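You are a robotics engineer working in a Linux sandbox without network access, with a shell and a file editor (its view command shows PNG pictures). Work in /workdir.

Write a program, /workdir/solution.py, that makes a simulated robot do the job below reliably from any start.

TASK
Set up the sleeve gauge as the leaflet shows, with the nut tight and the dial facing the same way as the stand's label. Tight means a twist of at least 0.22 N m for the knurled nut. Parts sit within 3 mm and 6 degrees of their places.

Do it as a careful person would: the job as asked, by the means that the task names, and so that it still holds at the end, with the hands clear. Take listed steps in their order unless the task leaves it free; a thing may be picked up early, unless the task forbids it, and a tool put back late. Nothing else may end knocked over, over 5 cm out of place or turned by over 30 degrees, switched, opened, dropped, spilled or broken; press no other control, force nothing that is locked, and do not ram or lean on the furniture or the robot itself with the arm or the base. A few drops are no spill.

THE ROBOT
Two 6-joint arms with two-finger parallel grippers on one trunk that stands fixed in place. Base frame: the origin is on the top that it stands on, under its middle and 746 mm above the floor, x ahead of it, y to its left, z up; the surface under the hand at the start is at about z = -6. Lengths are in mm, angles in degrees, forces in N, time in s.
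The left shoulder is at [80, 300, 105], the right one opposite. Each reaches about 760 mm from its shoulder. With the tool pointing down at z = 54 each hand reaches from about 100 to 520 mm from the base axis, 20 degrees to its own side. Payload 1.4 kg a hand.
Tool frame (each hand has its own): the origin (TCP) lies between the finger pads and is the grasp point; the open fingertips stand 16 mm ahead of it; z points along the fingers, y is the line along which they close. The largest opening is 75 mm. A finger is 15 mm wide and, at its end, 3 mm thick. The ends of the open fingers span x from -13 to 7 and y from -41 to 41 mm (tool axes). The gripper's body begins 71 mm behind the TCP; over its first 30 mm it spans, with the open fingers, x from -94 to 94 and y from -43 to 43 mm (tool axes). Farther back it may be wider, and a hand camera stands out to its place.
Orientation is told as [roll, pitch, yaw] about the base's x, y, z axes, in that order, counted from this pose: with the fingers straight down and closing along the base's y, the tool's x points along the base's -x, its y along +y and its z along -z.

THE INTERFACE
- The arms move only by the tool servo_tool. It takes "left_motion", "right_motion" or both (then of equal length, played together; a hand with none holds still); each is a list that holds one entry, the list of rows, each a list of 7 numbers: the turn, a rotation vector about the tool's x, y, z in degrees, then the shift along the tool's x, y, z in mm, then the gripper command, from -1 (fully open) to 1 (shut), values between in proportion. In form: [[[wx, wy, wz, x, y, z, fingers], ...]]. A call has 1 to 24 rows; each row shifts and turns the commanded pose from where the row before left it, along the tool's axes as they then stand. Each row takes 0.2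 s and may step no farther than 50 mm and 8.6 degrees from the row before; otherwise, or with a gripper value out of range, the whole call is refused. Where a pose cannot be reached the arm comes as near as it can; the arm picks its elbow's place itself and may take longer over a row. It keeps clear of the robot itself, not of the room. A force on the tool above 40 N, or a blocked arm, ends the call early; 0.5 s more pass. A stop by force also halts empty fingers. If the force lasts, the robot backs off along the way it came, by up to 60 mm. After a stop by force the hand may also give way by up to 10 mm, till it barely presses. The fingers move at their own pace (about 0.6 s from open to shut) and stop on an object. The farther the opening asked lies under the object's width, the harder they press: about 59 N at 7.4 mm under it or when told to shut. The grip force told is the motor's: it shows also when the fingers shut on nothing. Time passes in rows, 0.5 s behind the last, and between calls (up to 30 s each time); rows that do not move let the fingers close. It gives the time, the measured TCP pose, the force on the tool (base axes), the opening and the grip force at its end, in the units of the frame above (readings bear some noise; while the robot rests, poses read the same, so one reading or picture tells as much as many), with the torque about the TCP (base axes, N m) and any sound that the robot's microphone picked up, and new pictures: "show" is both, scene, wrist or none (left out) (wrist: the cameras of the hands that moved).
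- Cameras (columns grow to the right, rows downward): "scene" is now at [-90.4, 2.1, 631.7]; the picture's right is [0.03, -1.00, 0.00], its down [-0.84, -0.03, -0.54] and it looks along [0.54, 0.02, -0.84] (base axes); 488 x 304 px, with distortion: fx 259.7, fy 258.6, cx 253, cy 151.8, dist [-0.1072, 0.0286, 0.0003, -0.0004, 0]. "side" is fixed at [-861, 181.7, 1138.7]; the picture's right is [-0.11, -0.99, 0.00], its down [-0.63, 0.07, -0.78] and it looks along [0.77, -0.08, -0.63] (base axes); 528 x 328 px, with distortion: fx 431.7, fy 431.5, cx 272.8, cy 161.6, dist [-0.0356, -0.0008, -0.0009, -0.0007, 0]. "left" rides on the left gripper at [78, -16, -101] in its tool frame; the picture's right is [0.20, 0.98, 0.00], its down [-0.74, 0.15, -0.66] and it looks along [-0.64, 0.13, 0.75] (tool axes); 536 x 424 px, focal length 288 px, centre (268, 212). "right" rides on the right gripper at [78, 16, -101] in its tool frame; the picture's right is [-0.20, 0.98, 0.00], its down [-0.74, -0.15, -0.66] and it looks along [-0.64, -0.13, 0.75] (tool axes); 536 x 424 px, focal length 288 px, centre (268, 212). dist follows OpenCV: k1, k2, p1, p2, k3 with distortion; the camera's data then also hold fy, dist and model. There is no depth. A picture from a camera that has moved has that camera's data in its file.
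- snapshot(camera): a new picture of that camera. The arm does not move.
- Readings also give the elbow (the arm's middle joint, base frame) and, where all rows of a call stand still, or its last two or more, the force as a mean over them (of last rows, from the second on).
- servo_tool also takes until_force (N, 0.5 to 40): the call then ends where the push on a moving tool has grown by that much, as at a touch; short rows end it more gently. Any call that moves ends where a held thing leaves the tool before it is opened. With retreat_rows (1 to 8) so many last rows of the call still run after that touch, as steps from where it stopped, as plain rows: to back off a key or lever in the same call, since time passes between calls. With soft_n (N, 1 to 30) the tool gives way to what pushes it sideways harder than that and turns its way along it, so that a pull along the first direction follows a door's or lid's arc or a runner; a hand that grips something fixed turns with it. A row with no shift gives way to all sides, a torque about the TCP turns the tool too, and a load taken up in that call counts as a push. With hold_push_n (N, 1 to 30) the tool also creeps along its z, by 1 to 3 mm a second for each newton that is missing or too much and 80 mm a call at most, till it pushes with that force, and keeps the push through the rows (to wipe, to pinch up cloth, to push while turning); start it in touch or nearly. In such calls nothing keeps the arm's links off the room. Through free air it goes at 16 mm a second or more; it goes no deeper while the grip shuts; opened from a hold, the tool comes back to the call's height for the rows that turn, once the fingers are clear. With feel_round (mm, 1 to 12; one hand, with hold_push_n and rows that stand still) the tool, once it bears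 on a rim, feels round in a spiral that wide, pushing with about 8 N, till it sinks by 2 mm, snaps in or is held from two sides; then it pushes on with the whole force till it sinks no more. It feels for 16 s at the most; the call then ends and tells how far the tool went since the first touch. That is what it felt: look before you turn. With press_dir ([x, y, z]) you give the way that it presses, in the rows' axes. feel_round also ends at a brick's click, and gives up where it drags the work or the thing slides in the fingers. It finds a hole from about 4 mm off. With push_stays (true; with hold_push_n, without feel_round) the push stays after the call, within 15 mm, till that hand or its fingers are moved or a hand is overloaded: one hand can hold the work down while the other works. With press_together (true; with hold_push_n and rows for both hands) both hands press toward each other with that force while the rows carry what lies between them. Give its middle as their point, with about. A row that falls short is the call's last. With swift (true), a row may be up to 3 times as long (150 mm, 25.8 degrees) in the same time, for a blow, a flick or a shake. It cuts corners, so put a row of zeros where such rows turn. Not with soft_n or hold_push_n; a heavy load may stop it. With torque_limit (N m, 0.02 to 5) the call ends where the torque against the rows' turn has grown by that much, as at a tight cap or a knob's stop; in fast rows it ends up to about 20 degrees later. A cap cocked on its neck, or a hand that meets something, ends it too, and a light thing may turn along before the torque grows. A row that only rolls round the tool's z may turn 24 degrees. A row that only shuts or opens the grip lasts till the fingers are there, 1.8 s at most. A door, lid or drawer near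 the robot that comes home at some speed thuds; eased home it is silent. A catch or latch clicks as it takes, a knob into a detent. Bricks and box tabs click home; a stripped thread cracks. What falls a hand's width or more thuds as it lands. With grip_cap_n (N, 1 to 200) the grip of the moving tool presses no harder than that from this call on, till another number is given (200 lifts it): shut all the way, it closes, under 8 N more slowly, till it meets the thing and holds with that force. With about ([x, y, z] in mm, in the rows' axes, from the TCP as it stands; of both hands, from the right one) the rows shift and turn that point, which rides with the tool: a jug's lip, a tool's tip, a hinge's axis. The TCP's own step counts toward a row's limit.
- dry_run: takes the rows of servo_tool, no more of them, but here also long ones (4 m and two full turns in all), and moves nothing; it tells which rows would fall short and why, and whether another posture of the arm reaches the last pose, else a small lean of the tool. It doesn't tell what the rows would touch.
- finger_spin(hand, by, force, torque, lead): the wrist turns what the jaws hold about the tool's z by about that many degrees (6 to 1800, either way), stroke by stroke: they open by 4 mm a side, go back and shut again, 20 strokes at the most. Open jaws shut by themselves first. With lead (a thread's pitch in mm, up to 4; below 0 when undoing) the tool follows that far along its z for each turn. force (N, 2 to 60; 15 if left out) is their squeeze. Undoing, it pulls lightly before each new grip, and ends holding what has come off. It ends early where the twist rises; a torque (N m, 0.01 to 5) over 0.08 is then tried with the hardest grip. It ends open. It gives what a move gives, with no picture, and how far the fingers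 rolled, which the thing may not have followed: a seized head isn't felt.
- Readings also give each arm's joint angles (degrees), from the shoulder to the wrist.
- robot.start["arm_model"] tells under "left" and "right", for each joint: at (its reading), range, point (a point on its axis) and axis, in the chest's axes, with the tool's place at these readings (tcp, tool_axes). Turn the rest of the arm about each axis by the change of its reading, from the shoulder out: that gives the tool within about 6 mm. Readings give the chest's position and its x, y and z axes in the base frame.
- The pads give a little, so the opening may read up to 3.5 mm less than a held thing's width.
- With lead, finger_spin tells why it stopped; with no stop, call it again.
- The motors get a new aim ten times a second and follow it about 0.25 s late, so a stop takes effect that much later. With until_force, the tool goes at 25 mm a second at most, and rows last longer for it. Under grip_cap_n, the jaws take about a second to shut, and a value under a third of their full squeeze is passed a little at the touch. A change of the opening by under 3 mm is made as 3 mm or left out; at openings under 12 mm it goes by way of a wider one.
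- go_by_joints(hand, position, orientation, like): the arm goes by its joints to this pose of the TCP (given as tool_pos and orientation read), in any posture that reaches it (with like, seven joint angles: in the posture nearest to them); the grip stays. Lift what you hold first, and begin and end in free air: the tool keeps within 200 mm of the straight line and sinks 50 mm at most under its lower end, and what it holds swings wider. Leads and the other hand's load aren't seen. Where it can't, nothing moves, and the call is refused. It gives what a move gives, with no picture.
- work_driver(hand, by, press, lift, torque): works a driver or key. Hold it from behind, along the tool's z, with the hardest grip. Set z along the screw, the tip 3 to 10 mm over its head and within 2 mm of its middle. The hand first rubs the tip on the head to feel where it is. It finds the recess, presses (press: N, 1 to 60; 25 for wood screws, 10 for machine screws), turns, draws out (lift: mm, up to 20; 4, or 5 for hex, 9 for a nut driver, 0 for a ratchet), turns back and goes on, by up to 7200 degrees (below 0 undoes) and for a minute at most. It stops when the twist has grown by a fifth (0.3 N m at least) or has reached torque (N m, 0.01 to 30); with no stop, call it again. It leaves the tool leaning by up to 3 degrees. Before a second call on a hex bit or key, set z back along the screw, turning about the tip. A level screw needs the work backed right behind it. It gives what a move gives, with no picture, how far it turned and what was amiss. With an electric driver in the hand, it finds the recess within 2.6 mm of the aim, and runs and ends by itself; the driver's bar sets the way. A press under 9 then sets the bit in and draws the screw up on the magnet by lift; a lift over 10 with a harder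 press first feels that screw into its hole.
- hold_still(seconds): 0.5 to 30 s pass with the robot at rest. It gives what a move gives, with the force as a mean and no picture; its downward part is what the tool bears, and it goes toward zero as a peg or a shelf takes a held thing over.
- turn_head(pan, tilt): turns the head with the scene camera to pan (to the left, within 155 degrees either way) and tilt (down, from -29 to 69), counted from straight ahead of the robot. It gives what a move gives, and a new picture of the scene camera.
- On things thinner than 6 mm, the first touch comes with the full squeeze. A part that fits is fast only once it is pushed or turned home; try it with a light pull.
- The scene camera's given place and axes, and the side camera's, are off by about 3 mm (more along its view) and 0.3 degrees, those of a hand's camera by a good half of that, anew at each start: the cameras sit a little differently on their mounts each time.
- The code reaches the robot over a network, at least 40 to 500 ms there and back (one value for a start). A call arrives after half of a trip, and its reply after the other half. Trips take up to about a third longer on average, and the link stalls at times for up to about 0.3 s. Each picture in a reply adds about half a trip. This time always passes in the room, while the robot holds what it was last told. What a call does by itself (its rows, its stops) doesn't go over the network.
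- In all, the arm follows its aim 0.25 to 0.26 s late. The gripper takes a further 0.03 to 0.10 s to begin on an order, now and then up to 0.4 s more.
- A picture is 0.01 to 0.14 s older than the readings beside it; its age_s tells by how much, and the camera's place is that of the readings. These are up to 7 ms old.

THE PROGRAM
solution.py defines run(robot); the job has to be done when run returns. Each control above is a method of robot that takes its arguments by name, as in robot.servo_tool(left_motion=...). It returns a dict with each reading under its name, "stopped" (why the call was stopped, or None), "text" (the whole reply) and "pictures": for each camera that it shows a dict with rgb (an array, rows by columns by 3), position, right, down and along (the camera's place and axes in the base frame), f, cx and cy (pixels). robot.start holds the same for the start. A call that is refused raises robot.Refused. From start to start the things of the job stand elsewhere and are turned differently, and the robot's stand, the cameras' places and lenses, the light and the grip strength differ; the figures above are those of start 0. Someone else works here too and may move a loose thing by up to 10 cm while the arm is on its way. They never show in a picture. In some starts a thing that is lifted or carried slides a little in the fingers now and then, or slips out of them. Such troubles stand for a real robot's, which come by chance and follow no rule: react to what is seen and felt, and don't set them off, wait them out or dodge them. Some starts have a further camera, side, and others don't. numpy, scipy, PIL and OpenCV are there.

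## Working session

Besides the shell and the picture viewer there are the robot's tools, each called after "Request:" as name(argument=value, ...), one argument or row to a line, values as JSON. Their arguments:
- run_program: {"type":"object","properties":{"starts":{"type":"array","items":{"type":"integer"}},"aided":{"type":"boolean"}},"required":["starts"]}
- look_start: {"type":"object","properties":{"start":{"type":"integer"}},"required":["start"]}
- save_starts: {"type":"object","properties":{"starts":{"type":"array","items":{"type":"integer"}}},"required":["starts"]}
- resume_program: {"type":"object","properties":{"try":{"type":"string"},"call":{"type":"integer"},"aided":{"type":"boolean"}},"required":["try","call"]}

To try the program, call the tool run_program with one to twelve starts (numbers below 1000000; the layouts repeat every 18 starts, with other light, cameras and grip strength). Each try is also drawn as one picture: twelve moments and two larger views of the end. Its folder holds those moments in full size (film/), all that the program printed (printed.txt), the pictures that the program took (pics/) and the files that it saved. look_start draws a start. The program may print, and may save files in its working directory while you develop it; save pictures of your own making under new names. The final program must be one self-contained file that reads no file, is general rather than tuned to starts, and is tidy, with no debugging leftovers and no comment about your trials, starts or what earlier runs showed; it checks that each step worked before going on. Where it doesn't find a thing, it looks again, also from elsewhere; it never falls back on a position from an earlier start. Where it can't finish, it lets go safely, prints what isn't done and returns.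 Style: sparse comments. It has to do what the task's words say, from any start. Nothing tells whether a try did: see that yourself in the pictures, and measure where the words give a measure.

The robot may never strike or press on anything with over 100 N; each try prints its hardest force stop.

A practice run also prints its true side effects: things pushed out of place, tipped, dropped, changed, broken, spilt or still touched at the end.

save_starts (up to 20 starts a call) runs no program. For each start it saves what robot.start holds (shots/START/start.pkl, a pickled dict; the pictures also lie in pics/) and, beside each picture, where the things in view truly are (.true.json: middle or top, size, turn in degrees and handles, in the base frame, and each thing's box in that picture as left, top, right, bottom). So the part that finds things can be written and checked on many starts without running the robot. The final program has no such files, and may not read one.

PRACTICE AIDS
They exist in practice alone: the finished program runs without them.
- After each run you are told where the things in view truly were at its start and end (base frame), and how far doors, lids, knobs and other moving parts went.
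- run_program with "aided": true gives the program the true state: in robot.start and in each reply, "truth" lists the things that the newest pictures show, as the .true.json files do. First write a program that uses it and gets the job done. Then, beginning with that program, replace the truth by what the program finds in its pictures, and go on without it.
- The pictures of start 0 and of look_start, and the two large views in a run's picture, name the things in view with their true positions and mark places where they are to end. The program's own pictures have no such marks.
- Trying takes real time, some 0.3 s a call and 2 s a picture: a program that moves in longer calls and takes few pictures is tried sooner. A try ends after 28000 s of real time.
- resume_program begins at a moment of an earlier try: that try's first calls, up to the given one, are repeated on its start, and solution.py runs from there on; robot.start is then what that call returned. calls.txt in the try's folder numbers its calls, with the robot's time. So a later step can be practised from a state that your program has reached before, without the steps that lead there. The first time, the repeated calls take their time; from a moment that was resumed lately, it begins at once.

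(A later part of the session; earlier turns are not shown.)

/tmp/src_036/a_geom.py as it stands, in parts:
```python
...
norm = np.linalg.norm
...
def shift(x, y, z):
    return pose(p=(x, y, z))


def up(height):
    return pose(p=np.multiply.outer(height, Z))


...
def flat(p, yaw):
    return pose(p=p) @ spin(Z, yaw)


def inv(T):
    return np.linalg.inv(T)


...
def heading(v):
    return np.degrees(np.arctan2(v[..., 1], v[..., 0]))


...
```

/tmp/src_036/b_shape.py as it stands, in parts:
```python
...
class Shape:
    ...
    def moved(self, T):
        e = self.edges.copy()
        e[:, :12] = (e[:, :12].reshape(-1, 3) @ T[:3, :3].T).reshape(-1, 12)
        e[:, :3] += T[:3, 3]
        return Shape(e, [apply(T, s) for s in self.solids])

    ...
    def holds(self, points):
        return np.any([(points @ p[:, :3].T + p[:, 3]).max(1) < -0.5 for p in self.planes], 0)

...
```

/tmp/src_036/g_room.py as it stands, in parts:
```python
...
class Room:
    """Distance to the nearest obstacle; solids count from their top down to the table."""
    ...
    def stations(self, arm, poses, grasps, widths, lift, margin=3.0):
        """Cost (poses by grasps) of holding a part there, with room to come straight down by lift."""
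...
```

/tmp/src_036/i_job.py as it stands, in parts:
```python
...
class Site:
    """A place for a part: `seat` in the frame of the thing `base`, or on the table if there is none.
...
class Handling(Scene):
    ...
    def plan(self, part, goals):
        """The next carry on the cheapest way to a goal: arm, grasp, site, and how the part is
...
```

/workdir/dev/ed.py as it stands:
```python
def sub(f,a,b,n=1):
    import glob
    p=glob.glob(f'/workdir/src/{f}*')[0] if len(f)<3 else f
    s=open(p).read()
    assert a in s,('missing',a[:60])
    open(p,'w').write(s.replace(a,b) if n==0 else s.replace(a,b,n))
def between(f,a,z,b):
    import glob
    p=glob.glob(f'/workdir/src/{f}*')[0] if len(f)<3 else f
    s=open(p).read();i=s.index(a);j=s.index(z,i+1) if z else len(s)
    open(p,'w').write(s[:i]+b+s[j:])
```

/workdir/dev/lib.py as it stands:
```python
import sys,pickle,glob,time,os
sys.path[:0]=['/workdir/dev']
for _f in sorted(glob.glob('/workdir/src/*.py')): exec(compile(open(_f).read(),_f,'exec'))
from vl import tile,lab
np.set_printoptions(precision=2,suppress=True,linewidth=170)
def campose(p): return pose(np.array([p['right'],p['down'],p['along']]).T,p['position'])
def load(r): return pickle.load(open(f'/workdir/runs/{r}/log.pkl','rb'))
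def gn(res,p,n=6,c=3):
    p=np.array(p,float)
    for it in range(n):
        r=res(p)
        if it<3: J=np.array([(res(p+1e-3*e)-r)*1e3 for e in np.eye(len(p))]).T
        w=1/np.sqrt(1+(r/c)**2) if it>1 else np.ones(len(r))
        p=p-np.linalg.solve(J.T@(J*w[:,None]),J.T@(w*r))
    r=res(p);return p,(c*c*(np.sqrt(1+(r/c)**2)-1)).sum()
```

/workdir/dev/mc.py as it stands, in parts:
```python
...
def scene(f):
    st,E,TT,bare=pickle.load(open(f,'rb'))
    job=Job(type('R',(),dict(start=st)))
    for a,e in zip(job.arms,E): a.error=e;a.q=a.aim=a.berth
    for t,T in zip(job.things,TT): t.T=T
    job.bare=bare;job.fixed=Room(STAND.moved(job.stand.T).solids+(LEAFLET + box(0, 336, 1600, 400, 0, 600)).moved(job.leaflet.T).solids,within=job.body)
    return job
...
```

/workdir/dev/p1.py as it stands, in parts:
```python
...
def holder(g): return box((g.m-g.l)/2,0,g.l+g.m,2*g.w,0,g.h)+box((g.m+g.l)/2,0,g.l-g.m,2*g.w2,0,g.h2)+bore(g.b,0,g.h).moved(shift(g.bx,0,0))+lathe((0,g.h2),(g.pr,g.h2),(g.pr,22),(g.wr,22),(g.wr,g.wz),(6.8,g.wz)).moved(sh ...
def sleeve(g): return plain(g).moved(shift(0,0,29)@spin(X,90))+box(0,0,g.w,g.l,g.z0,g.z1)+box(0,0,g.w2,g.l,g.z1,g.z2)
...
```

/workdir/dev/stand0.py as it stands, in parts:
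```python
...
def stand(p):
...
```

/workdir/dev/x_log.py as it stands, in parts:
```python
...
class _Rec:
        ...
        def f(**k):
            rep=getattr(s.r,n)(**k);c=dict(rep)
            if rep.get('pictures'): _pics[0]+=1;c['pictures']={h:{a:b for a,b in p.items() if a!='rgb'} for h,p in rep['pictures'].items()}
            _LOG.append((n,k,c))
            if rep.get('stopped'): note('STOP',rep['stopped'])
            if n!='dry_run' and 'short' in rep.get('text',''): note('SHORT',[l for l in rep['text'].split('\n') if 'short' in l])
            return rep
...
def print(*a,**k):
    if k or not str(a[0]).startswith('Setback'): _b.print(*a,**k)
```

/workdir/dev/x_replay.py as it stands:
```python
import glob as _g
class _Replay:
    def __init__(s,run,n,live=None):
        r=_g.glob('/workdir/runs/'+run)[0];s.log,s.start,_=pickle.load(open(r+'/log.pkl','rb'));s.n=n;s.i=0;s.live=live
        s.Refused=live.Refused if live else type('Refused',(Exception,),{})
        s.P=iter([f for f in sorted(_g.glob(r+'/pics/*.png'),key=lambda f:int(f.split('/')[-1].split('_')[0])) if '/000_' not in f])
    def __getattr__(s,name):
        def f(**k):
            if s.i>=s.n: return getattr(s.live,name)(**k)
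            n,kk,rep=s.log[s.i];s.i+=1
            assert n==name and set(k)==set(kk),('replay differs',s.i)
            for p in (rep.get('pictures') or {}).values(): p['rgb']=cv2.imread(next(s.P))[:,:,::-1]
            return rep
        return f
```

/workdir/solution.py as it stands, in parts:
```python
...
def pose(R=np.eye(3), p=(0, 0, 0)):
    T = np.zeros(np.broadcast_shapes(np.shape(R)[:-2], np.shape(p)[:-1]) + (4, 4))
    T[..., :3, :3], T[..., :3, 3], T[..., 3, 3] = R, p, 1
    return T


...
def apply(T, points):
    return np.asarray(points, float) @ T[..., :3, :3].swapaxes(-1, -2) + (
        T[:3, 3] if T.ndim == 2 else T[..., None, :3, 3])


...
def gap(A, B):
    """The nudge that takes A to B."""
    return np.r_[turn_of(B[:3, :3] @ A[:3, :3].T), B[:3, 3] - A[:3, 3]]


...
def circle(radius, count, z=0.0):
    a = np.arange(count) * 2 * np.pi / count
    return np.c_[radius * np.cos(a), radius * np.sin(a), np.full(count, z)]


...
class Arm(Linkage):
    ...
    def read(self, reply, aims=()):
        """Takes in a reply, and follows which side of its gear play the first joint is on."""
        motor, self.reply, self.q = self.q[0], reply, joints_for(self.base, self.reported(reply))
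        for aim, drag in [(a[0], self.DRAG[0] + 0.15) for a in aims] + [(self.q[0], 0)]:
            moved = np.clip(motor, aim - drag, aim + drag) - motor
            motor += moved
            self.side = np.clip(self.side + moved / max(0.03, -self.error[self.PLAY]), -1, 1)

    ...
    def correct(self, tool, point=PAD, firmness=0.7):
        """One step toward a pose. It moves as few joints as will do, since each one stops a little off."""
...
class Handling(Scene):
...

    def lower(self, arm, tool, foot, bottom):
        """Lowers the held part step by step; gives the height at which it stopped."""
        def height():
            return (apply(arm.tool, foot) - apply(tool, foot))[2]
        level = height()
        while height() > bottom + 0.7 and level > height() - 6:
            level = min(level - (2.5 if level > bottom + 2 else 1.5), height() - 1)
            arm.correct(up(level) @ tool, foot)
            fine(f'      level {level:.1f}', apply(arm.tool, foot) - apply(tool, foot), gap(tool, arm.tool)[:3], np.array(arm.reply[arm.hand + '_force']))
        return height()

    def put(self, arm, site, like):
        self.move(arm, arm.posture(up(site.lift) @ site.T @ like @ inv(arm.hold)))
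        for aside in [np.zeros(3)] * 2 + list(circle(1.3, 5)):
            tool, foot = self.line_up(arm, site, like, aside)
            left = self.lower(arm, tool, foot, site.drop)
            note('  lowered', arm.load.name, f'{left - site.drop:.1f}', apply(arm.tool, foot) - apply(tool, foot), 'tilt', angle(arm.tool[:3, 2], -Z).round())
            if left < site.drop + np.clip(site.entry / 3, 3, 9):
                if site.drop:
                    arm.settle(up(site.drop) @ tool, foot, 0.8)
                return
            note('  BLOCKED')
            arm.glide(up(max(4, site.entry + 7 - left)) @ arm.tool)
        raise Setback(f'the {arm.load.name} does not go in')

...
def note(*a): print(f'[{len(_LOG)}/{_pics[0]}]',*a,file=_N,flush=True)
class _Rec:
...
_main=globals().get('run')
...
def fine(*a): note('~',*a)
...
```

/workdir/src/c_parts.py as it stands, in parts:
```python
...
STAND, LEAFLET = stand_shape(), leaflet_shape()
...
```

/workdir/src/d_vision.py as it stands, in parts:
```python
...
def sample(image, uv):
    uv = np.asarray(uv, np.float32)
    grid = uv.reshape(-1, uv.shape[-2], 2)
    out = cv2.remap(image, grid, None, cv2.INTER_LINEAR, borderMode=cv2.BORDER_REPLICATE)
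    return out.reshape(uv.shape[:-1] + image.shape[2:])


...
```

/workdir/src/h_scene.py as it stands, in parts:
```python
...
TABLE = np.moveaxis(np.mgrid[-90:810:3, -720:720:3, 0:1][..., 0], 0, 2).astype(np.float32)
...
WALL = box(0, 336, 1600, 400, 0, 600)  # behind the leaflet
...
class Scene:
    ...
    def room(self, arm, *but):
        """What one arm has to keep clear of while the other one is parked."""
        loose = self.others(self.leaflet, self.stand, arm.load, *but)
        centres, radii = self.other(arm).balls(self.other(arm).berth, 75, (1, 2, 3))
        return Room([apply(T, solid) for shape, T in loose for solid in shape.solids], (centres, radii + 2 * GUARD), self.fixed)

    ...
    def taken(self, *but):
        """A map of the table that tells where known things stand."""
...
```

Request:
run_program(
  starts=[63,55,56,57,58,62],
  aided=true,
)

```text
start 63: the program ran to its end; ended at 1664 s after 1010 calls; force stops 0; side effects: none; picture: runs/038_start63/film.png
truly, at the start (base frame, mm): vee block middle [468.0, 293.0, 5.0], turned -178.0 degrees; test sleeve middle [310.0, 213.0, 19.0], turned -85.0 degrees; brass spacer middle [215.0, 87.0, 18.0], turned 109.0 degrees; gauge arm middle [250.0, -194.0, -4.0], turned -101.0 degrees; thick washer middle [402.0, -336.0, 15.0], turned -88.0 degrees; dial gauge middle [504.0, -88.0, -1.0], turned 94.0 degrees; knurled nut middle [475.0, 46.0, -1.0], turned 112.0 degrees; dial holder middle [400.0, -296.0, 5.0], turned -88.0 degrees; sleeve rest middle [310.0, 213.0, 1.0], turned -85.0 degrees; leaflet middle [704.0, 26.0, 123.0], turned -76.0 degrees
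truly, at the end (base frame, mm): vee block middle [326.0, 35.0, 27.0], turned 102.0 degrees; test sleeve middle [326.0, 35.0, 45.0], turned -78.0 degrees; brass spacer middle [341.0, -38.0, 40.0], turned 126.0 degrees; gauge arm middle [338.0, -25.0, 73.0], turned -78.0 degrees; thick washer middle [340.0, -37.0, 82.0], turned -4.0 degrees; dial gauge middle [325.0, 36.0, 103.0], turned -78.0 degrees; knurled nut middle [341.0, -38.0, 94.0], turned 108.0 degrees; sleeve rest middle [310.0, 213.0, 1.0], turned -85.0 degrees; dial holder middle [400.0, -296.0, 5.0], turned -88.0 degrees
The gauge is set up.

start 55: the program ran to its end; ended at 1509 s after 926 calls; force stops 0; side effects: none; picture: runs/038_start55/film.png
truly, at the start (base frame, mm): vee block middle [151.0, -7.0, 14.0], turned 123.0 degrees; test sleeve middle [260.0, 383.0, 28.0], turned -95.0 degrees; brass spacer middle [280.0, 213.0, 27.0], turned -66.0 degrees; gauge arm middle [144.0, -155.0, 5.0], turned 109.0 degrees; thick washer middle [355.0, -251.0, 24.0], turned -95.0 degrees; dial gauge middle [426.0, 20.0, 8.0], turned 89.0 degrees; knurled nut middle [432.0, 141.0, 8.0], turned 36.0 degrees; dial holder middle [358.0, -211.0, 14.0], turned -95.0 degrees; sleeve rest middle [260.0, 383.0, 10.0], turned -95.0 degrees; leaflet middle [622.0, 92.0, 132.0], turned -89.0 degrees
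truly, at the end (base frame, mm): vee block middle [248.0, 114.0, 36.0], turned 99.0 degrees; test sleeve middle [249.0, 114.0, 54.0], turned -81.0 degrees; brass spacer middle [260.0, 40.0, 49.0], turned -89.0 degrees; gauge arm middle [258.0, 53.0, 82.0], turned -82.0 degrees; thick washer middle [261.0, 41.0, 91.0], turned 39.0 degrees; dial gauge middle [250.0, 115.0, 112.0], turned -82.0 degrees; knurled nut middle [260.0, 40.0, 103.0], turned 51.0 degrees; sleeve rest middle [260.0, 382.0, 10.0], turned -95.0 degrees; dial holder middle [359.0, -213.0, 14.0], turned -93.0 degrees
The gauge is set up.

start 56: the program ran to its end; ended at 1145 s after 797 calls; force stops 0; side effects: none; picture: runs/038_start56/film.png
truly, at the start (base frame, mm): vee block middle [275.0, 216.0, 13.0], turned 164.0 degrees; test sleeve middle [373.0, 306.0, 27.0], turned -113.0 degrees; brass spacer middle [188.0, 154.0, 26.0], turned 86.0 degrees; gauge arm middle [259.0, -311.0, 4.0], turned -35.0 degrees; thick washer middle [446.0, -147.0, 23.0], turned -55.0 degrees; dial gauge middle [109.0, 84.0, 7.0], turned 123.0 degrees; knurled nut middle [392.0, 120.0, 7.0], turned 49.0 degrees; sleeve rest middle [373.0, 306.0, 9.0], turned -113.0 degrees; dial holder middle [423.0, -114.0, 13.0], turned -55.0 degrees; leaflet middle [642.0, 121.0, 131.0], turned -73.0 degrees
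truly, at the end (base frame, mm): vee block middle [271.0, 80.0, 35.0], turned 103.0 degrees; test sleeve middle [271.0, 80.0, 53.0], turned -77.0 degrees; brass spacer middle [289.0, 7.0, 48.0], turned 60.0 degrees; gauge arm middle [286.0, 19.0, 81.0], turned -77.0 degrees; thick washer middle [289.0, 7.0, 90.0], turned 16.0 degrees; dial gauge middle [272.0, 79.0, 110.0], turned -76.0 degrees; knurled nut middle [289.0, 7.0, 102.0], turned 75.0 degrees; sleeve rest middle [372.0, 305.0, 9.0], turned -113.0 degrees; dial holder middle [423.0, -114.0, 13.0], turned -55.0 degrees
The gauge is set up.

start 57: the program ran to its end; ended at 1095 s after 760 calls; force stops 0; side effects: none; picture: runs/038_start57/film.png
truly, at the start (base frame, mm): vee block middle [533.0, 299.0, 11.0], turned -2.0 degrees; test sleeve middle [346.0, 218.0, 25.0], turned -136.0 degrees; brass spacer middle [467.0, -49.0, 24.0], turned 49.0 degrees; gauge arm middle [229.0, -332.0, 2.0], turned 17.0 degrees; thick washer middle [375.0, -241.0, 21.0], turned -108.0 degrees; dial gauge middle [427.0, 69.0, 5.0], turned -148.0 degrees; knurled nut middle [179.0, 127.0, 5.0], turned -15.0 degrees; sleeve rest middle [346.0, 218.0, 7.0], turned -136.0 degrees; dial holder middle [387.0, -203.0, 11.0], turned -108.0 degrees; leaflet middle [619.0, -142.0, 129.0], turned -109.0 degrees
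truly, at the end (base frame, mm): vee block middle [302.0, 40.0, 33.0], turned 78.0 degrees; test sleeve middle [303.0, 40.0, 51.0], turned -102.0 degrees; brass spacer middle [287.0, -33.0, 46.0], turned 64.0 degrees; gauge arm middle [290.0, -20.0, 79.0], turned -102.0 degrees; dial gauge middle [303.0, 41.0, 109.0], turned -102.0 degrees; knurled nut middle [287.0, -33.0, 100.0], turned 9.0 degrees; sleeve rest middle [346.0, 218.0, 7.0], turned -136.0 degrees; dial holder middle [387.0, -203.0, 11.0], turned -108.0 degrees
The gauge is set up.

start 58: the program ran to its end; ended at 1453 s after 890 calls; force stops 0; side effects: none; picture: runs/038_start58/film.png
truly, at the start (base frame, mm): vee block middle [307.0, 212.0, 14.0], turned 96.0 degrees; test sleeve middle [205.0, 177.0, 28.0], turned -86.0 degrees; brass spacer middle [354.0, 22.0, 26.0], turned -65.0 degrees; gauge arm middle [111.0, -89.0, 5.0], turned -91.0 degrees; thick washer middle [459.0, -284.0, 24.0], turned -90.0 degrees; dial gauge middle [272.0, -189.0, 8.0], turned 62.0 degrees; knurled nut middle [315.0, -313.0, 8.0], turned -142.0 degrees; dial holder middle [459.0, -244.0, 14.0], turned -90.0 degrees; sleeve rest middle [205.0, 177.0, 10.0], turned -86.0 degrees; leaflet middle [543.0, 157.0, 131.0], turned -61.0 degrees
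truly, at the end (base frame, mm): vee block middle [231.0, 23.0, 36.0], turned -77.0 degrees; test sleeve middle [232.0, 24.0, 53.0], turned 103.0 degrees; brass spacer middle [248.0, -50.0, 48.0], turned -39.0 degrees; gauge arm middle [246.0, -37.0, 82.0], turned -78.0 degrees; thick washer middle [248.0, -49.0, 91.0], turned 62.0 degrees; dial gauge middle [232.0, 24.0, 111.0], turned -77.0 degrees; knurled nut middle [248.0, -49.0, 103.0], turned -62.0 degrees; sleeve rest middle [205.0, 178.0, 10.0], turned -86.0 degrees; dial holder middle [459.0, -244.0, 14.0], turned -90.0 degrees; leaflet middle [543.0, 157.0, 131.0], turned -61.0 degrees
The gauge is set up.

start 62: the program ran to its end; ended at 1218 s after 870 calls; force stops 0; side effects: none; picture: runs/038_start62/film.png
truly, at the start (base frame, mm): vee block middle [123.0, 172.0, 9.0], turned 137.0 degrees; test sleeve middle [197.0, 337.0, 22.0], turned -112.0 degrees; brass spacer middle [322.0, 205.0, 21.0], turned 82.0 degrees; gauge arm middle [188.0, -125.0, 0.0], turned -62.0 degrees; thick washer middle [475.0, -200.0, 19.0], turned -60.0 degrees; dial gauge middle [289.0, -193.0, 3.0], turned -123.0 degrees; knurled nut middle [167.0, 6.0, 3.0], turned 68.0 degrees; dial holder middle [455.0, -166.0, 9.0], turned -60.0 degrees; sleeve rest middle [197.0, 337.0, 5.0], turned -112.0 degrees; leaflet middle [600.0, 135.0, 126.0], turned -68.0 degrees
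truly, at the end (base frame, mm): vee block middle [287.0, 101.0, 31.0], turned 104.0 degrees; test sleeve middle [287.0, 101.0, 48.0], turned -76.0 degrees; brass spacer middle [304.0, 28.0, 43.0], turned 70.0 degrees; gauge arm middle [301.0, 40.0, 77.0], turned -77.0 degrees; thick washer middle [304.0, 29.0, 85.0], turned 35.0 degrees; dial gauge middle [287.0, 101.0, 106.0], turned -77.0 degrees; knurled nut middle [304.0, 28.0, 97.0], turned 129.0 degrees; sleeve rest middle [197.0, 337.0, 5.0], turned -112.0 degrees; dial holder middle [455.0, -166.0, 9.0], turned -60.0 degrees
The gauge is set up.
```

```bash
cd /workdir; dev/s 038 | cut -c1-1200; python - <<'E'
import pickle
log,st,_=pickle.load(open('runs/038_start55/log.pkl','rb'));last=None
for i,(n,k,r) in enumerate(log):
    for t in r.get('truth',[]):
        if t['name']=='dial holder' and (t['centre'],t['yaw'])!=last: last=(t['centre'],t['yaw']);print(i+1,last)
E
```

```text
55  |vee:L |sle:L |spa:L |gau:Rs!52!aR |was:R |nut:L(180,t12.0) |dia:LsLbbbb [926/107] cpu143
56  |vee:L |sle:L |spa:L |gau:R |was:R |nut:L(175,t6.0) |dia:LsL [797/91] cpu83
57  |vee:L |sle:L |spa:R |gau:RsR |was:R |nut:R(180,t12.0) |dia:R [760/90] cpu80
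58  |vee:L!26!aL |sle:L |spa:R!47!aR |gau:R |was:R |nut:R(180,t6.0) |dia:RsL [890/104] cpu127
62  |vee:R |sle:L |spa:L |gau:L |was:R |nut:L(155,t18.0) |dia:LsL [870/93] cpu84
63  |vee:L!26!aL |sle:L |spa:L |gau:R |was:R |nut:L(170,t6.0) |dia:Rs!90!aRs!99!aRsL [1010/115] cpu224
55 [309/52] right slip;55 [528/80] pull 150 1.3;56 [455/72] pull 135 1.8;57 [481/76] pull 155 1.9;58 [114/26] left slip;58 [254/47] right slip;58 [548/85] pull 155 1.2;62 [469/71] pull 120 1.2;63 [116/26] left slip;63 [521/80] pull 105 10.0;63 [555/82] pull 105 2.6;63 [843/90] right slip;63 [891/99] right slip;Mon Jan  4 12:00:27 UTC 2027
1 ([358.0, -211.0, 14.0], -95.0)
309 ([360.0, -212.0, 14.0], -92.0)
427 ([360.0, -213.0, 14.0], -93.0)
429 ([359.0, -213.0, 14.0], -93.0)
```

```bash
cd /workdir && sed -n '/== dial/,$p' runs/038_start55/notes.txt | grep -v "match joint" | cut -c1-130 | sed -n '12,110p'
```

```text
[759/89]     off [ 0.7  1.   0.2 -0.8  1.  18.2]
[762/89] ~       level 5.0 [0.8 0.2 5.7] [-0.4 -0.3  0.1] [-3.1  1.7 -1.1]
[763/89] ~       level 2.5 [-0.6  0.2  2.5] [-0.5  0.1  0.3] [-1.7  1.3 -1.2]
[764/89] ~       level 0.0 [0.5 0.5 0. ] [-0.3  0.2  0.3] [-0.1  0.   0.9]
[764/89]   lowered dial 0.0 [0.5 0.5 0. ] tilt 6.0
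[776/91]     votes dial [2. 2.]
[776/91]   plan dial left grasp 30 site 1 cost 9.4 pick 2.6 put 2.8
[785/92]     sight dial 0.66 n278 [-0.1 -0.1  0.2 -0.1  0.3 -0.3] 
[787/93]     sight dial 0.72 n246 [-0.2 -0.2  0.2  0.9  0.  -1.2] 
[791/93]   grasp miss [ 0.4  0.8  0.4  0.6  0.2 -0.2] tilt 41.0
[792/93]   width 52.8
[798/94]     hold dial 0.90 n201 [ 0.1 -0.1  0.4  0.1  0.1  0.1]
[798/94]     sight gauge arm 0.80 n134 [-0.  -0.  -0.1 -0.1 -1.6  0.1] 
[798/94]     off [-0.1  1.6  0.4 -0.3  6.1  2.6]
[802/95]     hold dial 0.94 n201 [ 0.1 -0.1  0.1 -0.  -0.   0. ]
[802/95]     sight gauge arm 0.80 n130 [ 0.  -0.3  0.1  1.   0.8 -0.2] 
[802/95]     off [ 0.5 -0.   0.2 -1.2 -1.5  4. ]
[811/95] ~       level 22.6 [ 0.  -0.1 21.9] [0.4 0.1 0.2] [ 0.4  0.6 -1.2]
[812/95] ~       level 20.1 [ 0.2 -2.1 21.4] [0.  0.1 0.2] [-0.2  0.5 -0.6]
[813/95] ~       level 17.6 [ 0.1 -0.1 17.1] [0.  0.1 0.7] [ 0.  -0.4  0.3]
[814/95] ~       level 15.1 [ 0.7  1.  16.1] [ 0.7 -0.2  0.8] [-1.9  2.9  1. ]
[815/95] ~       level 12.6 [ 0.7  0.4 16. ] [ 0.1 -0.2 -0.2] [-0.5 -1.3  0. ]
[816/95] ~       level 10.1 [ 1.6  0.7 15.6] [ 0.1 -0.6  0.2] [-3.3  1.8  3.9]
[817/95] ~       level 7.6 [ 2.7  1.2 14.9] [ 1.  -1.3 -0.2] [-3.8  1.2  7.6]
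[817/95]   lowered dial 14.9 [ 2.7  1.2 14.9] tilt 50.0
[817/95]   BLOCKED
[819/96]     hold dial 0.91 n205 [ 0.2 -2.6  0.2  0.1 -0.  -0.1]
[819/96]     sight gauge arm 0.79 n140 [-0.  -0.3  0.1  0.8  1.2 -0.1] 
[819/96]     off [ 1.1  1.3 -0.4  1.8 -2.  -3.3]
[825/97]     hold dial 0.91 n202 [ 0.1 -0.2  0.1 -0.  -0.  -0.1]
[825/97]     sight gauge arm 0.76 n142 [-0.1 -0.3 -0.   0.5  0.6  0.1] 
[825/97]     off [-0.   0.6  0.4  0.3 -0.2  3.6]
[829/97] ~       level 22.4 [ 0.4 -1.2 19.6] [0.2 0.6 0.6] [-1.5 -2.2 -0.6]
[830/97] ~       level 18.6 [-1.8 -0.2 17.1] [ 0.2  0.4 -0.2] [-0.2 -1.9 -0.7]
[831/97] ~       level 16.1 [-0.4  0.1 16.3] [ 0.3 -0.4  0. ] [-0.6 -1.1  0.3]
[832/97] ~       level 13.6 [ 0.4  0.8 15.9] [ 0.3 -0.6  0.4] [-4.6  0.3  4.7]
[833/97] ~       level 11.1 [ 1.9  1.1 15.7] [ 1.  -0.8  0.3] [-4.8  2.   5. ]
[834/97] ~       level 8.6 [ 1.9  1.  15.5] [ 1.  -0.8  0.2] [-3.7  0.6  5.1]
[834/97]   lowered dial 15.5 [ 1.9  1.  15.5] tilt 53.0
[834/97]   BLOCKED
[836/98]     hold dial 0.92 n190 [ 0.1 -1.6 -0.   0.1 -0.  -0.1]
[836/98]     sight gauge arm 0.74 n147 [-0.  -0.1 -0.1  0.1  1.1  0.1] 
[836/98]     off [ 1.7  0.9  0.5  0.1 -0.5 -0.8]
[845/99]     hold dial 0.92 n187 [ 0.  -0.1 -0.   0.  -0.  -0.1]
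[845/99]     sight gauge arm 0.70 n148 [-0.2 -0.4 -0.4 -0.6 -0.8  0.3] 
[845/99]     off [ 0.  -0.2 -0.1 -0.5  1.9  4.5]
[853/99] ~       level 22.4 [-0.4  0.1 23.5] [ 0.3 -0.2  0.3] [ 0.4 -0.1 -0.6]
[854/99] ~       level 19.9 [-1.1 -0.1 19.1] [0.6 0.2 0.8] [-1.   1.5 -0.8]
[855/99] ~       level 17.4 [-0.6 -0.4 18.9] [-0.3 -0.1  0. ] [-0.8 -0.9 -1.5]
[856/99] ~       level 14.9 [ 0.8  0.8 16.2] [ 0.3 -0.8  0.6] [-1.9  0.8  1.7]
[857/99] ~       level 12.4 [ 0.6  1.1 15.9] [ 0.6 -0.7  0.5] [-0.7 -0.1  0.5]
[858/99] ~       level 9.9 [ 1.2  1.6 15.5] [ 1.5 -0.9 -0.4] [-3.1 -0.5  4.5]
[859/99] ~       level 7.4 [ 3.3  1.9 15.4] [ 0.6 -2.4 -0.2] [-4.8 -1.   6.2]
[859/99]   lowered dial 15.4 [ 3.3  1.9 15.4] tilt 56.0
[859/99]   BLOCKED
[861/100]     hold dial 0.86 n191 [-0.  -3.   0.   0.1 -0.  -0.2]
[861/100]     sight gauge arm 0.63 n159 [-0.  -0.1 -0.3  0.3  0.9 -0.1] 
[861/100]     off [ 0.5  0.5 -0.6  0.1  0.7 -1.6]
[866/101]     hold dial 0.87 n190 [-0.  -0.4  0.1 -0.1  0.  -0. ]
[866/101]     sight gauge arm 0.64 n155 [-0.2 -0.3 -0.5  0.1 -0.1 -0.3] 
[866/101]     off [-0.5  0.6 -0.3  0.   1.   4.3]
[873/101] ~       level 22.5 [-0.5 -0.8 22.5] [-0.4  0.3  0.4] [-0.3 -0.8 -0.3]
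[874/101] ~       level 20.0 [-0.5  0.3 17.7] [0.8 0.3 0.8] [-0.6  1.1 -0.3]
[875/101] ~       level 16.7 [-0.1  0.4 16.6] [-0.7 -0.   0.2] [-1.1 -2.3 -1.1]
[876/101] ~       level 14.2 [ 0.7  0.4 16.3] [ 0.1 -0.4 -0.3] [-2.   2.2  2.9]
[877/101] ~       level 11.7 [ 1.7  0.4 16.1] [ 0.6 -1.  -0. ] [-2.2  1.3  3.8]
[878/101] ~       level 9.2 [ 1.6  0.2 15.1] [ 1.1 -1.7  0.3] [-3.9  1.   3.1]
[879/101] ~       level 6.7 [ 1.2 -0.6 15.3] [-0.  -1.4 -0.3] [-4.4 -1.   3.6]
[879/101]   lowered dial 15.3 [ 1.2 -0.6 15.3] tilt 58.0
[879/101]   BLOCKED
[881/102]     hold dial 0.85 n186 [ 0.1 -1.7  0.1  0.1 -0.1 -0.2]
[881/102]     sight gauge arm 0.61 n169 [-0.1 -0.2 -0.7  0.6  0.5 -0.9] 
[881/102]     off [-0.1  1.   0.   1.4  2.7 -5. ]
[890/103]     hold dial 0.84 n190 [ 0.1 -0.3  0.2 -0.  -0.  -0. ]
[890/103]     sight gauge arm 0.62 n153 [-0.3 -0.3 -0.7  0.4 -0.  -0.2] 
[890/103]     off [-0.2  0.5 -0.2  0.2  0.6  3.5]
[896/103] ~       level 23.1 [-0.   1.4 21.4] [0.6 0.4 0.6] [-0.4  1.1 -2. ]
[897/103] ~       level 20.4 [-0.2 -0.1 19.2] [0.5 0.4 0.8] [ 2.3  2.5 -0.1]
[898/103] ~       level 17.9 [-0.1 -1.2 17.3] [0.5 0.4 0.8] [ 0.8  1.7 -1.8]
[899/103] ~       level 15.4 [-0.  -0.2 15.1] [-0.4  0.3 -0.1] [-0.8 -2.   0. ]
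[900/103] ~       level 12.9 [ 0.4  0.1 14.3] [ 0.1  0.1 -0.1] [-0.9  1.3  1. ]
[901/103] ~       level 10.4 [-0.3  0.6  7.7] [0.6 0.5 0.4] [-1.1 -1.2 -0.5]
[902/103] ~       level 6.7 [ 0.1 -0.   5.4] [0.4 0.3 0.6] [-2.2 -1.8 -0.2]
[903/103] ~       level 4.2 [-0.   0.5  4.5] [0.5 0.3 0.8] [-0.3  2.3 -2.2]
[904/103] ~       level 1.7 [-0.3  0.1  2.4] [-0.2  0.5 -0.2] [-1.2 -1.8 -1.7]
[905/103] ~       level 0.2 [-0.1  0.7  0.3] [0.  0.3 0.1] [0.1 2.5 2.7]
[905/103]   lowered dial 0.3 [-0.1  0.7  0.3] tilt 58.0
[914/105]     sight gauge arm 0.64 n129 [-0.1 -0.  -0.5  0.5 -0.  -1.1] 
[914/105]     sight gauge arm 0.78 n135 [-0.   0.   0.4 -0.5  0.8  0. ] 
[914/105]   seated dial 0.52 n375 [-0.6 -0.5  0.7 -0.2] 0.63 [ 0.3  1.4 -0.6 -0.6  0.7 -1.2]
[921/107]     votes dial [0. 0. 2. 2.]
[926/107] cpu 143
```

```bash
cd /workdir && ls -t dev/x_*; cat dev/x_log.py; tail -8 $(ls -t dev/x_* | grep -v -e x_log -e x_replay | head -1); sed -n '809,813p' runs/038_start55/calls.txt | cut -c1-100
```

```text
dev/x_log.py
dev/x_cal.py
dev/x_probe.py
dev/x_replay.py
dev/x_t1.py
dev/x_survey.py
dev/x_pulse.py
dev/x_fric.py
dev/x_grip.py
dev/x_collect2.py
dev/x_collect.py
dev/x_arm.py
import pickle,time,traceback
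np.set_printoptions(precision=1,suppress=True,linewidth=200)
_N=open('notes.txt','w');_LOG=[];_FITS={};_pics=[0]
def note(*a): print(f'[{len(_LOG)}/{_pics[0]}]',*a,file=_N,flush=True)
class _Rec:
    def __init__(s,r): s.r=r;s.start=r.start;s.Refused=r.Refused
    def __getattr__(s,n):
        def f(**k):
            rep=getattr(s.r,n)(**k);c=dict(rep)
            if rep.get('pictures'): _pics[0]+=1;c['pictures']={h:{a:b for a,b in p.items() if a!='rgb'} for h,p in rep['pictures'].items()}
            _LOG.append((n,k,c))
            if rep.get('stopped'): note('STOP',rep['stopped'])
            if n!='dry_run' and 'short' in rep.get('text',''): note('SHORT',[l for l in rep['text'].split('\n') if 'short' in l])
            return rep
        return f
_fi=Fit.__init__
def _init(s,views,shape,guess,spread,others=(),*a,**k):
    _fi(s,views,shape,guess,spread,others,*a,**k)
    for v in views:
        if hasattr(v,'n'):
            d=_FITS.setdefault(v.n,{})
            if s.score>d.get(id(shape),(0,))[0]: d[id(shape)]=(s.score,v.trace(shape,s.T,others)[1].astype(np.float32))
Fit.__init__=_init
_hv=HandView.__init__
def _hinit(s,arm): _hv(s,arm);s.n=_pics[0]
HandView.__init__=_hinit
_main=globals().get('run')
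def run(robot):
    t=time.process_time()
    try: (globals().get('trial') or _main)(_Rec(robot))
    except Exception: note(traceback.format_exc());print(traceback.format_exc()[-300:])
    note('cpu',round(time.process_time()-t))
    pickle.dump((_LOG,robot.start,_FITS),open('log.pkl','wb'))
def fine(*a): note('~',*a)
import builtins as _b
def print(*a,**k):
    if k or not str(a[0]).startswith('Setback'): _b.print(*a,**k)
    az,tilt,roll,d=rng.uniform((0,0,0,190),(360,60,360,330),(n,4)).T
    T=spin(Z,az)@spin(Y,tilt)@spin(Z,roll)@pose(DOWN);sight=apply(T,[unit([-0.45,0.1*arm.out,0.9])])[:,0]
    T[:,:3,3]=s.stand.T[:3,3]-sight*d[:,None]-(T@arm.camera)[:,:3,3];q=arm.joints(T);q=q[(arm.room(q)>4)&(angle(sight,-Z)<55)]
    q=q[room.clearance(arm,q)>25];c,r=arm.balls(q,75);q=q[(np.minimum(room.distance(c),c[...,2])-r)[:,:47].min(1)>45]
    for k in range(45):
        want=-62+k*2;cost=abs(q[:,2]-want)+norm(q-arm.q,axis=1)/100+rng.uniform(0,6,len(q))+10*(norm(q-arm.q,axis=1)<15)
        try: s.move(arm,q[cost.argmin()]);s.look(arm)
        except Setback as e: note(e)
809 1351.6 s servo_tool
810 1352.8 s servo_tool
811 1354.2 s servo_tool
812 1355.1 s servo_tool
813 1356.3 s servo_tool
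```

```bash
cd /workdir && cat > /tmp/e.py <<'E'
import sys;sys.path.insert(0,'dev')
from ed import *
between('i','    def lower(','    def put(','''    def lower(self, arm, tool, foot, bottom):
        """Lowers the held part step by step, swaying it where it catches; gives the height at which it stopped."""
        def height():
            return (apply(arm.tool, foot) - apply(tool, foot))[2]
        level, sways = height(), list(circle(1.8, 8))
        while height() > bottom + 0.7 and level > height() - 6:
            if sways and height() > max(level + 2.5, bottom + 4):
                level, aside = height() - 3.5, sways.pop()
            else:
                level, aside = min(level - (2.5 if level > bottom + 2 else 1.5), height() - 1), 0
            arm.correct(pose(p=Z * level + aside) @ tool, foot)
            fine(f'      level {level:.1f}', aside, apply(arm.tool, foot) - apply(tool, foot), gap(tool, arm.tool)[:3], np.array(arm.reply[arm.hand + '_force']))
        return height()

''')
E
python /tmp/e.py; cat > dev/rs <<'E'
#!/bin/bash
# rs RUN CALL [methods kept from the run's own program during the replay]: builds a solution.py for resume_program
cd /workdir; dev/b; cat dev/x_replay.py >> solution.py
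cat >> solution.py <<F
def run(robot):
    import ast,textwrap
    R=_Replay('$1',$2,robot);old=open('/workdir/runs/$1/solution.py').read()
    for c in [n for n in ast.parse(old).body if isinstance(n,ast.ClassDef)]:
        for m in [m for m in c.body if isinstance(m,ast.FunctionDef) and m.name in '$3'.split(',')]:
            L={};exec(ast.unparse(m),globals(),L);C=globals()[c.name]
            setattr(C,m.name,(lambda o,n:lambda *a,**k:(o if R.i<R.n else n)(*a,**k))(L[m.name],getattr(C,m.name)))
    try: _main(_Rec(R))
    except Exception: note(traceback.format_exc());print(traceback.format_exc()[-300:])
    pickle.dump((_LOG,R.start,_FITS),open('log.pkl','wb'))
F
E
chmod +x dev/rs; dev/rs 038_start55 809 lower; python -c "import solution"; rm -f notes.txt
```

```text
(no output)
```

Request:
resume_program(
  try="038_start55",
  call=809,
  aided=true,
)

```text
start 55: the program ran to its end; ended at 1434 s after 36 calls; force stops 0; side effects: none; picture: runs/039_start55/film.png
truly, at the start (base frame, mm): vee block middle [151.0, -7.0, 14.0], turned 123.0 degrees; test sleeve middle [260.0, 383.0, 28.0], turned -95.0 degrees; brass spacer middle [280.0, 213.0, 27.0], turned -66.0 degrees; gauge arm middle [144.0, -155.0, 5.0], turned 109.0 degrees; thick washer middle [355.0, -251.0, 24.0], turned -95.0 degrees; dial gauge middle [426.0, 20.0, 8.0], turned 89.0 degrees; knurled nut middle [432.0, 141.0, 8.0], turned 36.0 degrees; dial holder middle [358.0, -211.0, 14.0], turned -95.0 degrees; sleeve rest middle [260.0, 383.0, 10.0], turned -95.0 degrees; leaflet middle [622.0, 92.0, 132.0], turned -89.0 degrees
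truly, at the end (base frame, mm): vee block middle [248.0, 114.0, 36.0], turned 99.0 degrees; test sleeve middle [249.0, 114.0, 54.0], turned -81.0 degrees; brass spacer middle [260.0, 40.0, 49.0], turned -89.0 degrees; gauge arm middle [258.0, 53.0, 82.0], turned -81.0 degrees; thick washer middle [261.0, 41.0, 91.0], turned 40.0 degrees; dial gauge middle [249.0, 115.0, 112.0], turned -81.0 degrees; knurled nut middle [260.0, 40.0, 103.0], turned 51.0 degrees; sleeve rest middle [260.0, 382.0, 10.0], turned -95.0 degrees; dial holder middle [359.0, -213.0, 14.0], turned -93.0 degrees
The gauge is set up.
```

```bash
cd /workdir && tail -22 runs/039_start55/notes.txt | cut -c1-130
```

```text
[802/95]     hold dial 0.94 n201 [ 0.1 -0.1  0.1 -0.  -0.   0. ]
[802/95]     sight gauge arm 0.80 n130 [ 0.  -0.3  0.1  1.   0.8 -0.2] 
[802/95]     off [ 0.5 -0.   0.2 -1.2 -1.5  4. ]
[811/95] ~       level 22.8 0 [-0.1 -0.5 22.3] [0.  0.1 0.4] [ 0.   1.2 -1.4]
[812/95] ~       level 20.3 0 [ 0.4 -2.2 20.9] [-0.1 -0.   0.4] [-0.9 -0.1 -0.3]
[813/95] ~       level 17.8 0 [-0.2  0.  18.8] [ 0.4  0.2 -0.1] [ 0.9 -3.5 -0.8]
[814/95] ~       level 15.3 0 [ 0.2 -0.2 15.8] [ 0.2 -0.   0.5] [-1.8  1.6  1.6]
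[815/95] ~       level 12.8 0 [ 0.7  0.3 15.7] [ 0.3 -0.2  0.8] [-2.1  2.8  2. ]
[816/95] ~       level 12.2 [ 1.3 -1.3  0. ] [ 1.2  0.7 15.5] [ 1.2 -1.2  0.8] [-3.6  3.1  5.9]
[817/95] ~       level 12.0 [-0.  -1.8  0. ] [ 0.9  0.4 15.4] [ 1.1 -0.2  0.2] [-4.3  0.5  1.5]
[818/95] ~       level 11.9 [-1.3 -1.3  0. ] [ 0.9  0.4 15.3] [ 0.6 -0.1  0.6] [-4.6  1.9  2.4]
[819/95] ~       level 11.8 [-1.8  0.   0. ] [-0.2 -1.1 15.7] [-0.8 -0.6  0.2] [ 0.4  1.7 -0.3]
[820/95] ~       level 12.2 [-1.3  1.3  0. ] [-1.3  1.   8.8] [ 0.7 -0.1  0.3] [ 0.2 -0.9 -0.9]
[821/95] ~       level 7.8 0 [-0.3  0.5  3.8] [0.5 0.9 0.4] [-2.9 -1.1 -1. ]
[822/95] ~       level 2.8 0 [-1.2 -0.4  1.1] [0.8 0.8 0.6] [-1.   2.5 -1.1]
[823/95] ~       level 0.1 0 [-0.6 -0.5  0.9] [-0.1  0.3  0.3] [-1.4 -1.8 -0.7]
[824/95] ~       level -1.4 0 [0.2 0.3 0.6] [ 0.2 -0.   0.5] [-3.8  2.8  4.4]
[824/95]   lowered dial 0.6 [0.2 0.3 0.6] tilt 49.0
[833/97]     sight gauge arm 0.83 n114 [ 0.1 -0.1 -0.   0.4  1.4 -0.1] 
[833/97]     sight gauge arm 0.73 n147 [-0.1  0.   0.2  0.   1.5  0.3] 
[833/97]   seated dial 0.54 n388 [-0.1  0.1  0.   0. ] 0.59 [ 0.2  1.1  0.1 -0.2  0.   0.2]
[840/99]     votes dial [0. 0. 2. 2.]
```

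```bash
cd /workdir && dev/b; rm dev/state/036_start101.pkl; cat > dev/syn.py <<'E'
"syn.py from to: planner on synthetic layouts"
exec(open('dev/mc.py').read().split("if __name__")[0])
import gc
FS=sorted(glob.glob('dev/state/*.pkl'))
def synth(seed):
    rng=np.random.default_rng(seed);job=scene(FS[seed%len(FS)]);U=rng.uniform
    def clear(t,T,gap_=12):
        free=cv2.distanceTransform((~job.taken(t)).astype(np.uint8),cv2.DIST_L2,5)*3
        return sample(free,(apply(T,t.shape.edges[::3,:3])-TABLE[0,0])[:,1::-1]/3).min()>gap_
    while 1:
        for t in job.things: t.T=None
        wide=seed%4==0
        S=flat((U(230,480),U(-290,290),22),U(-150,-40)) if wide else flat((U(240,360),U(-160,130),22),U(-108,-60))
        if not clear(job.stand,S,40): continue
        job.stand.T=S;G=S@up(-22);job.leaflet.T=G@flat((U(-120,100),U(315,370),0),U(-16,16))
        L=LEAFLET.moved(job.leaflet.T)
        if any(L.holds(circle(60,12)+[396,y,100]).any() for y in (295,-295)): continue
        ok=True
        for t,lo,hi,yaw in ((job.holder,(160,-10),(300,190),25),(job.rest,(-340,-85),(-160,185),36),(job.beam,(-50,-255),(335,150),180),(job.vee,(-350,-190),(60,195),180),(job.spacer,(-370,-100),(120,200),180),(job.nut,(-140,-140),(300,190),180),(job.dial,(-140,-215),(350,250),180)):
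            for _ in range(60):
                T=G@flat(np.r_[U(lo,hi),0],U(-yaw,yaw))@t.rests[int(t is job.dial and U()<.25)]
                d=min(norm((T-a.base)[:2,3]) for a in job.arms)
                if 125<d<560 and T[0,3]>30 and clear(t,T): t.T=T;break
            else: ok=False;break
        if ok: break
    job.sleeve.T=job.rest.T@job.sleeve.rests[0];job.washer.T=job.holder.T@shift(40,0,25)
    loc=apply(inv(G),TABLE.reshape(-1,3)).reshape(TABLE.shape)
    job.bare=(abs(loc[...,0])<600)&(loc[...,1]>-330)&(loc[...,1]<450)&(TABLE[...,0]>40)&(abs(TABLE[...,1])<600)&~job.taken()
    job.fixed=Room(STAND.moved(S).solids+(LEAFLET+WALL).moved(job.leaflet.T).solids,within=job.body)
    return job
def goal(job,p): return Site(p.base,p.seat,p.entry,p.drop) if p is not job.nut else Site(job.stand,up(p.entry)@p.seat,2)
if __name__=='__main__':
  bad=0
  for seed in range(int(sys.argv[1]),int(sys.argv[2])):
    gc.collect();job=synth(seed)
    for p in job.parts:
        if not job.plan(p,[goal(job,p)]):
            near=min((norm(apply(t.T,t.shape.edges[::4,:3])[:,None,:2]-apply(p.T,p.shape.corners[::2])[:,:2],axis=2).min().round(),t.name) for t in job.things if t is not p and t.T is not None and (p.name,t.name) not in(('sleeve','sleeve rest'),('washer','dial holder')))
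            keep={o:o.T for o in job.parts if o is not p and o not in job.fitted and norm((o.T-p.T)[:2,3])<150}
            for o in keep: o.T=None
            alone=bool(job.plan(p,[goal(job,p)]))
            g=goal(job,p);f=lambda T,l:[int(np.isfinite(job.room(a,p).stations(a,T@p.alike,p.grasps,p.widths,l)).any(0).sum()) for a in job.arms]
            print(seed,p.name,'room helps' if alone else 'NO',p.T[:2,3].round(),'stand',job.stand.T[:2,3].round(),round(heading(job.stand.T[:3,0])),'reach',min(norm((p.T-a.base)[:2,3]) for a in job.arms).round(),*near,'pick',f(p.T,32),'put',f(up(g.drop)@g.T,g.lift),flush=True)
            for o in keep: o.T=keep[o]
        p.T=p.home;job.fitted.append(p)
  print('done',sys.argv[1:])
E
export OMP_NUM_THREADS=1; timeout 560 python dev/syn.py 0 70 & timeout 560 python dev/syn.py 70 140; wait
```

```text
0 vee block room helps [ 600. -174.] stand [ 389. -134.] -145 reach 554.0 21.0 spacer pick [0, 15] put [16, 54]
4 nut NO [ 149. -391.] stand [ 328. -213.] -146 reach 128.0 26.0 dial holder pick [0, 0] put [11, 46]
20 dial NO [194.  15.] stand [255. 282.] -74 reach 315.0 121.0 stand pick [36, 44] put [0, 0]
138 vee block room helps [194. 319.] stand [309.  68.] -81 reach 135.0 21.0 sleeve pick [21, 0] put [65, 24]
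done ['70', '140']
done ['0', '70']
```

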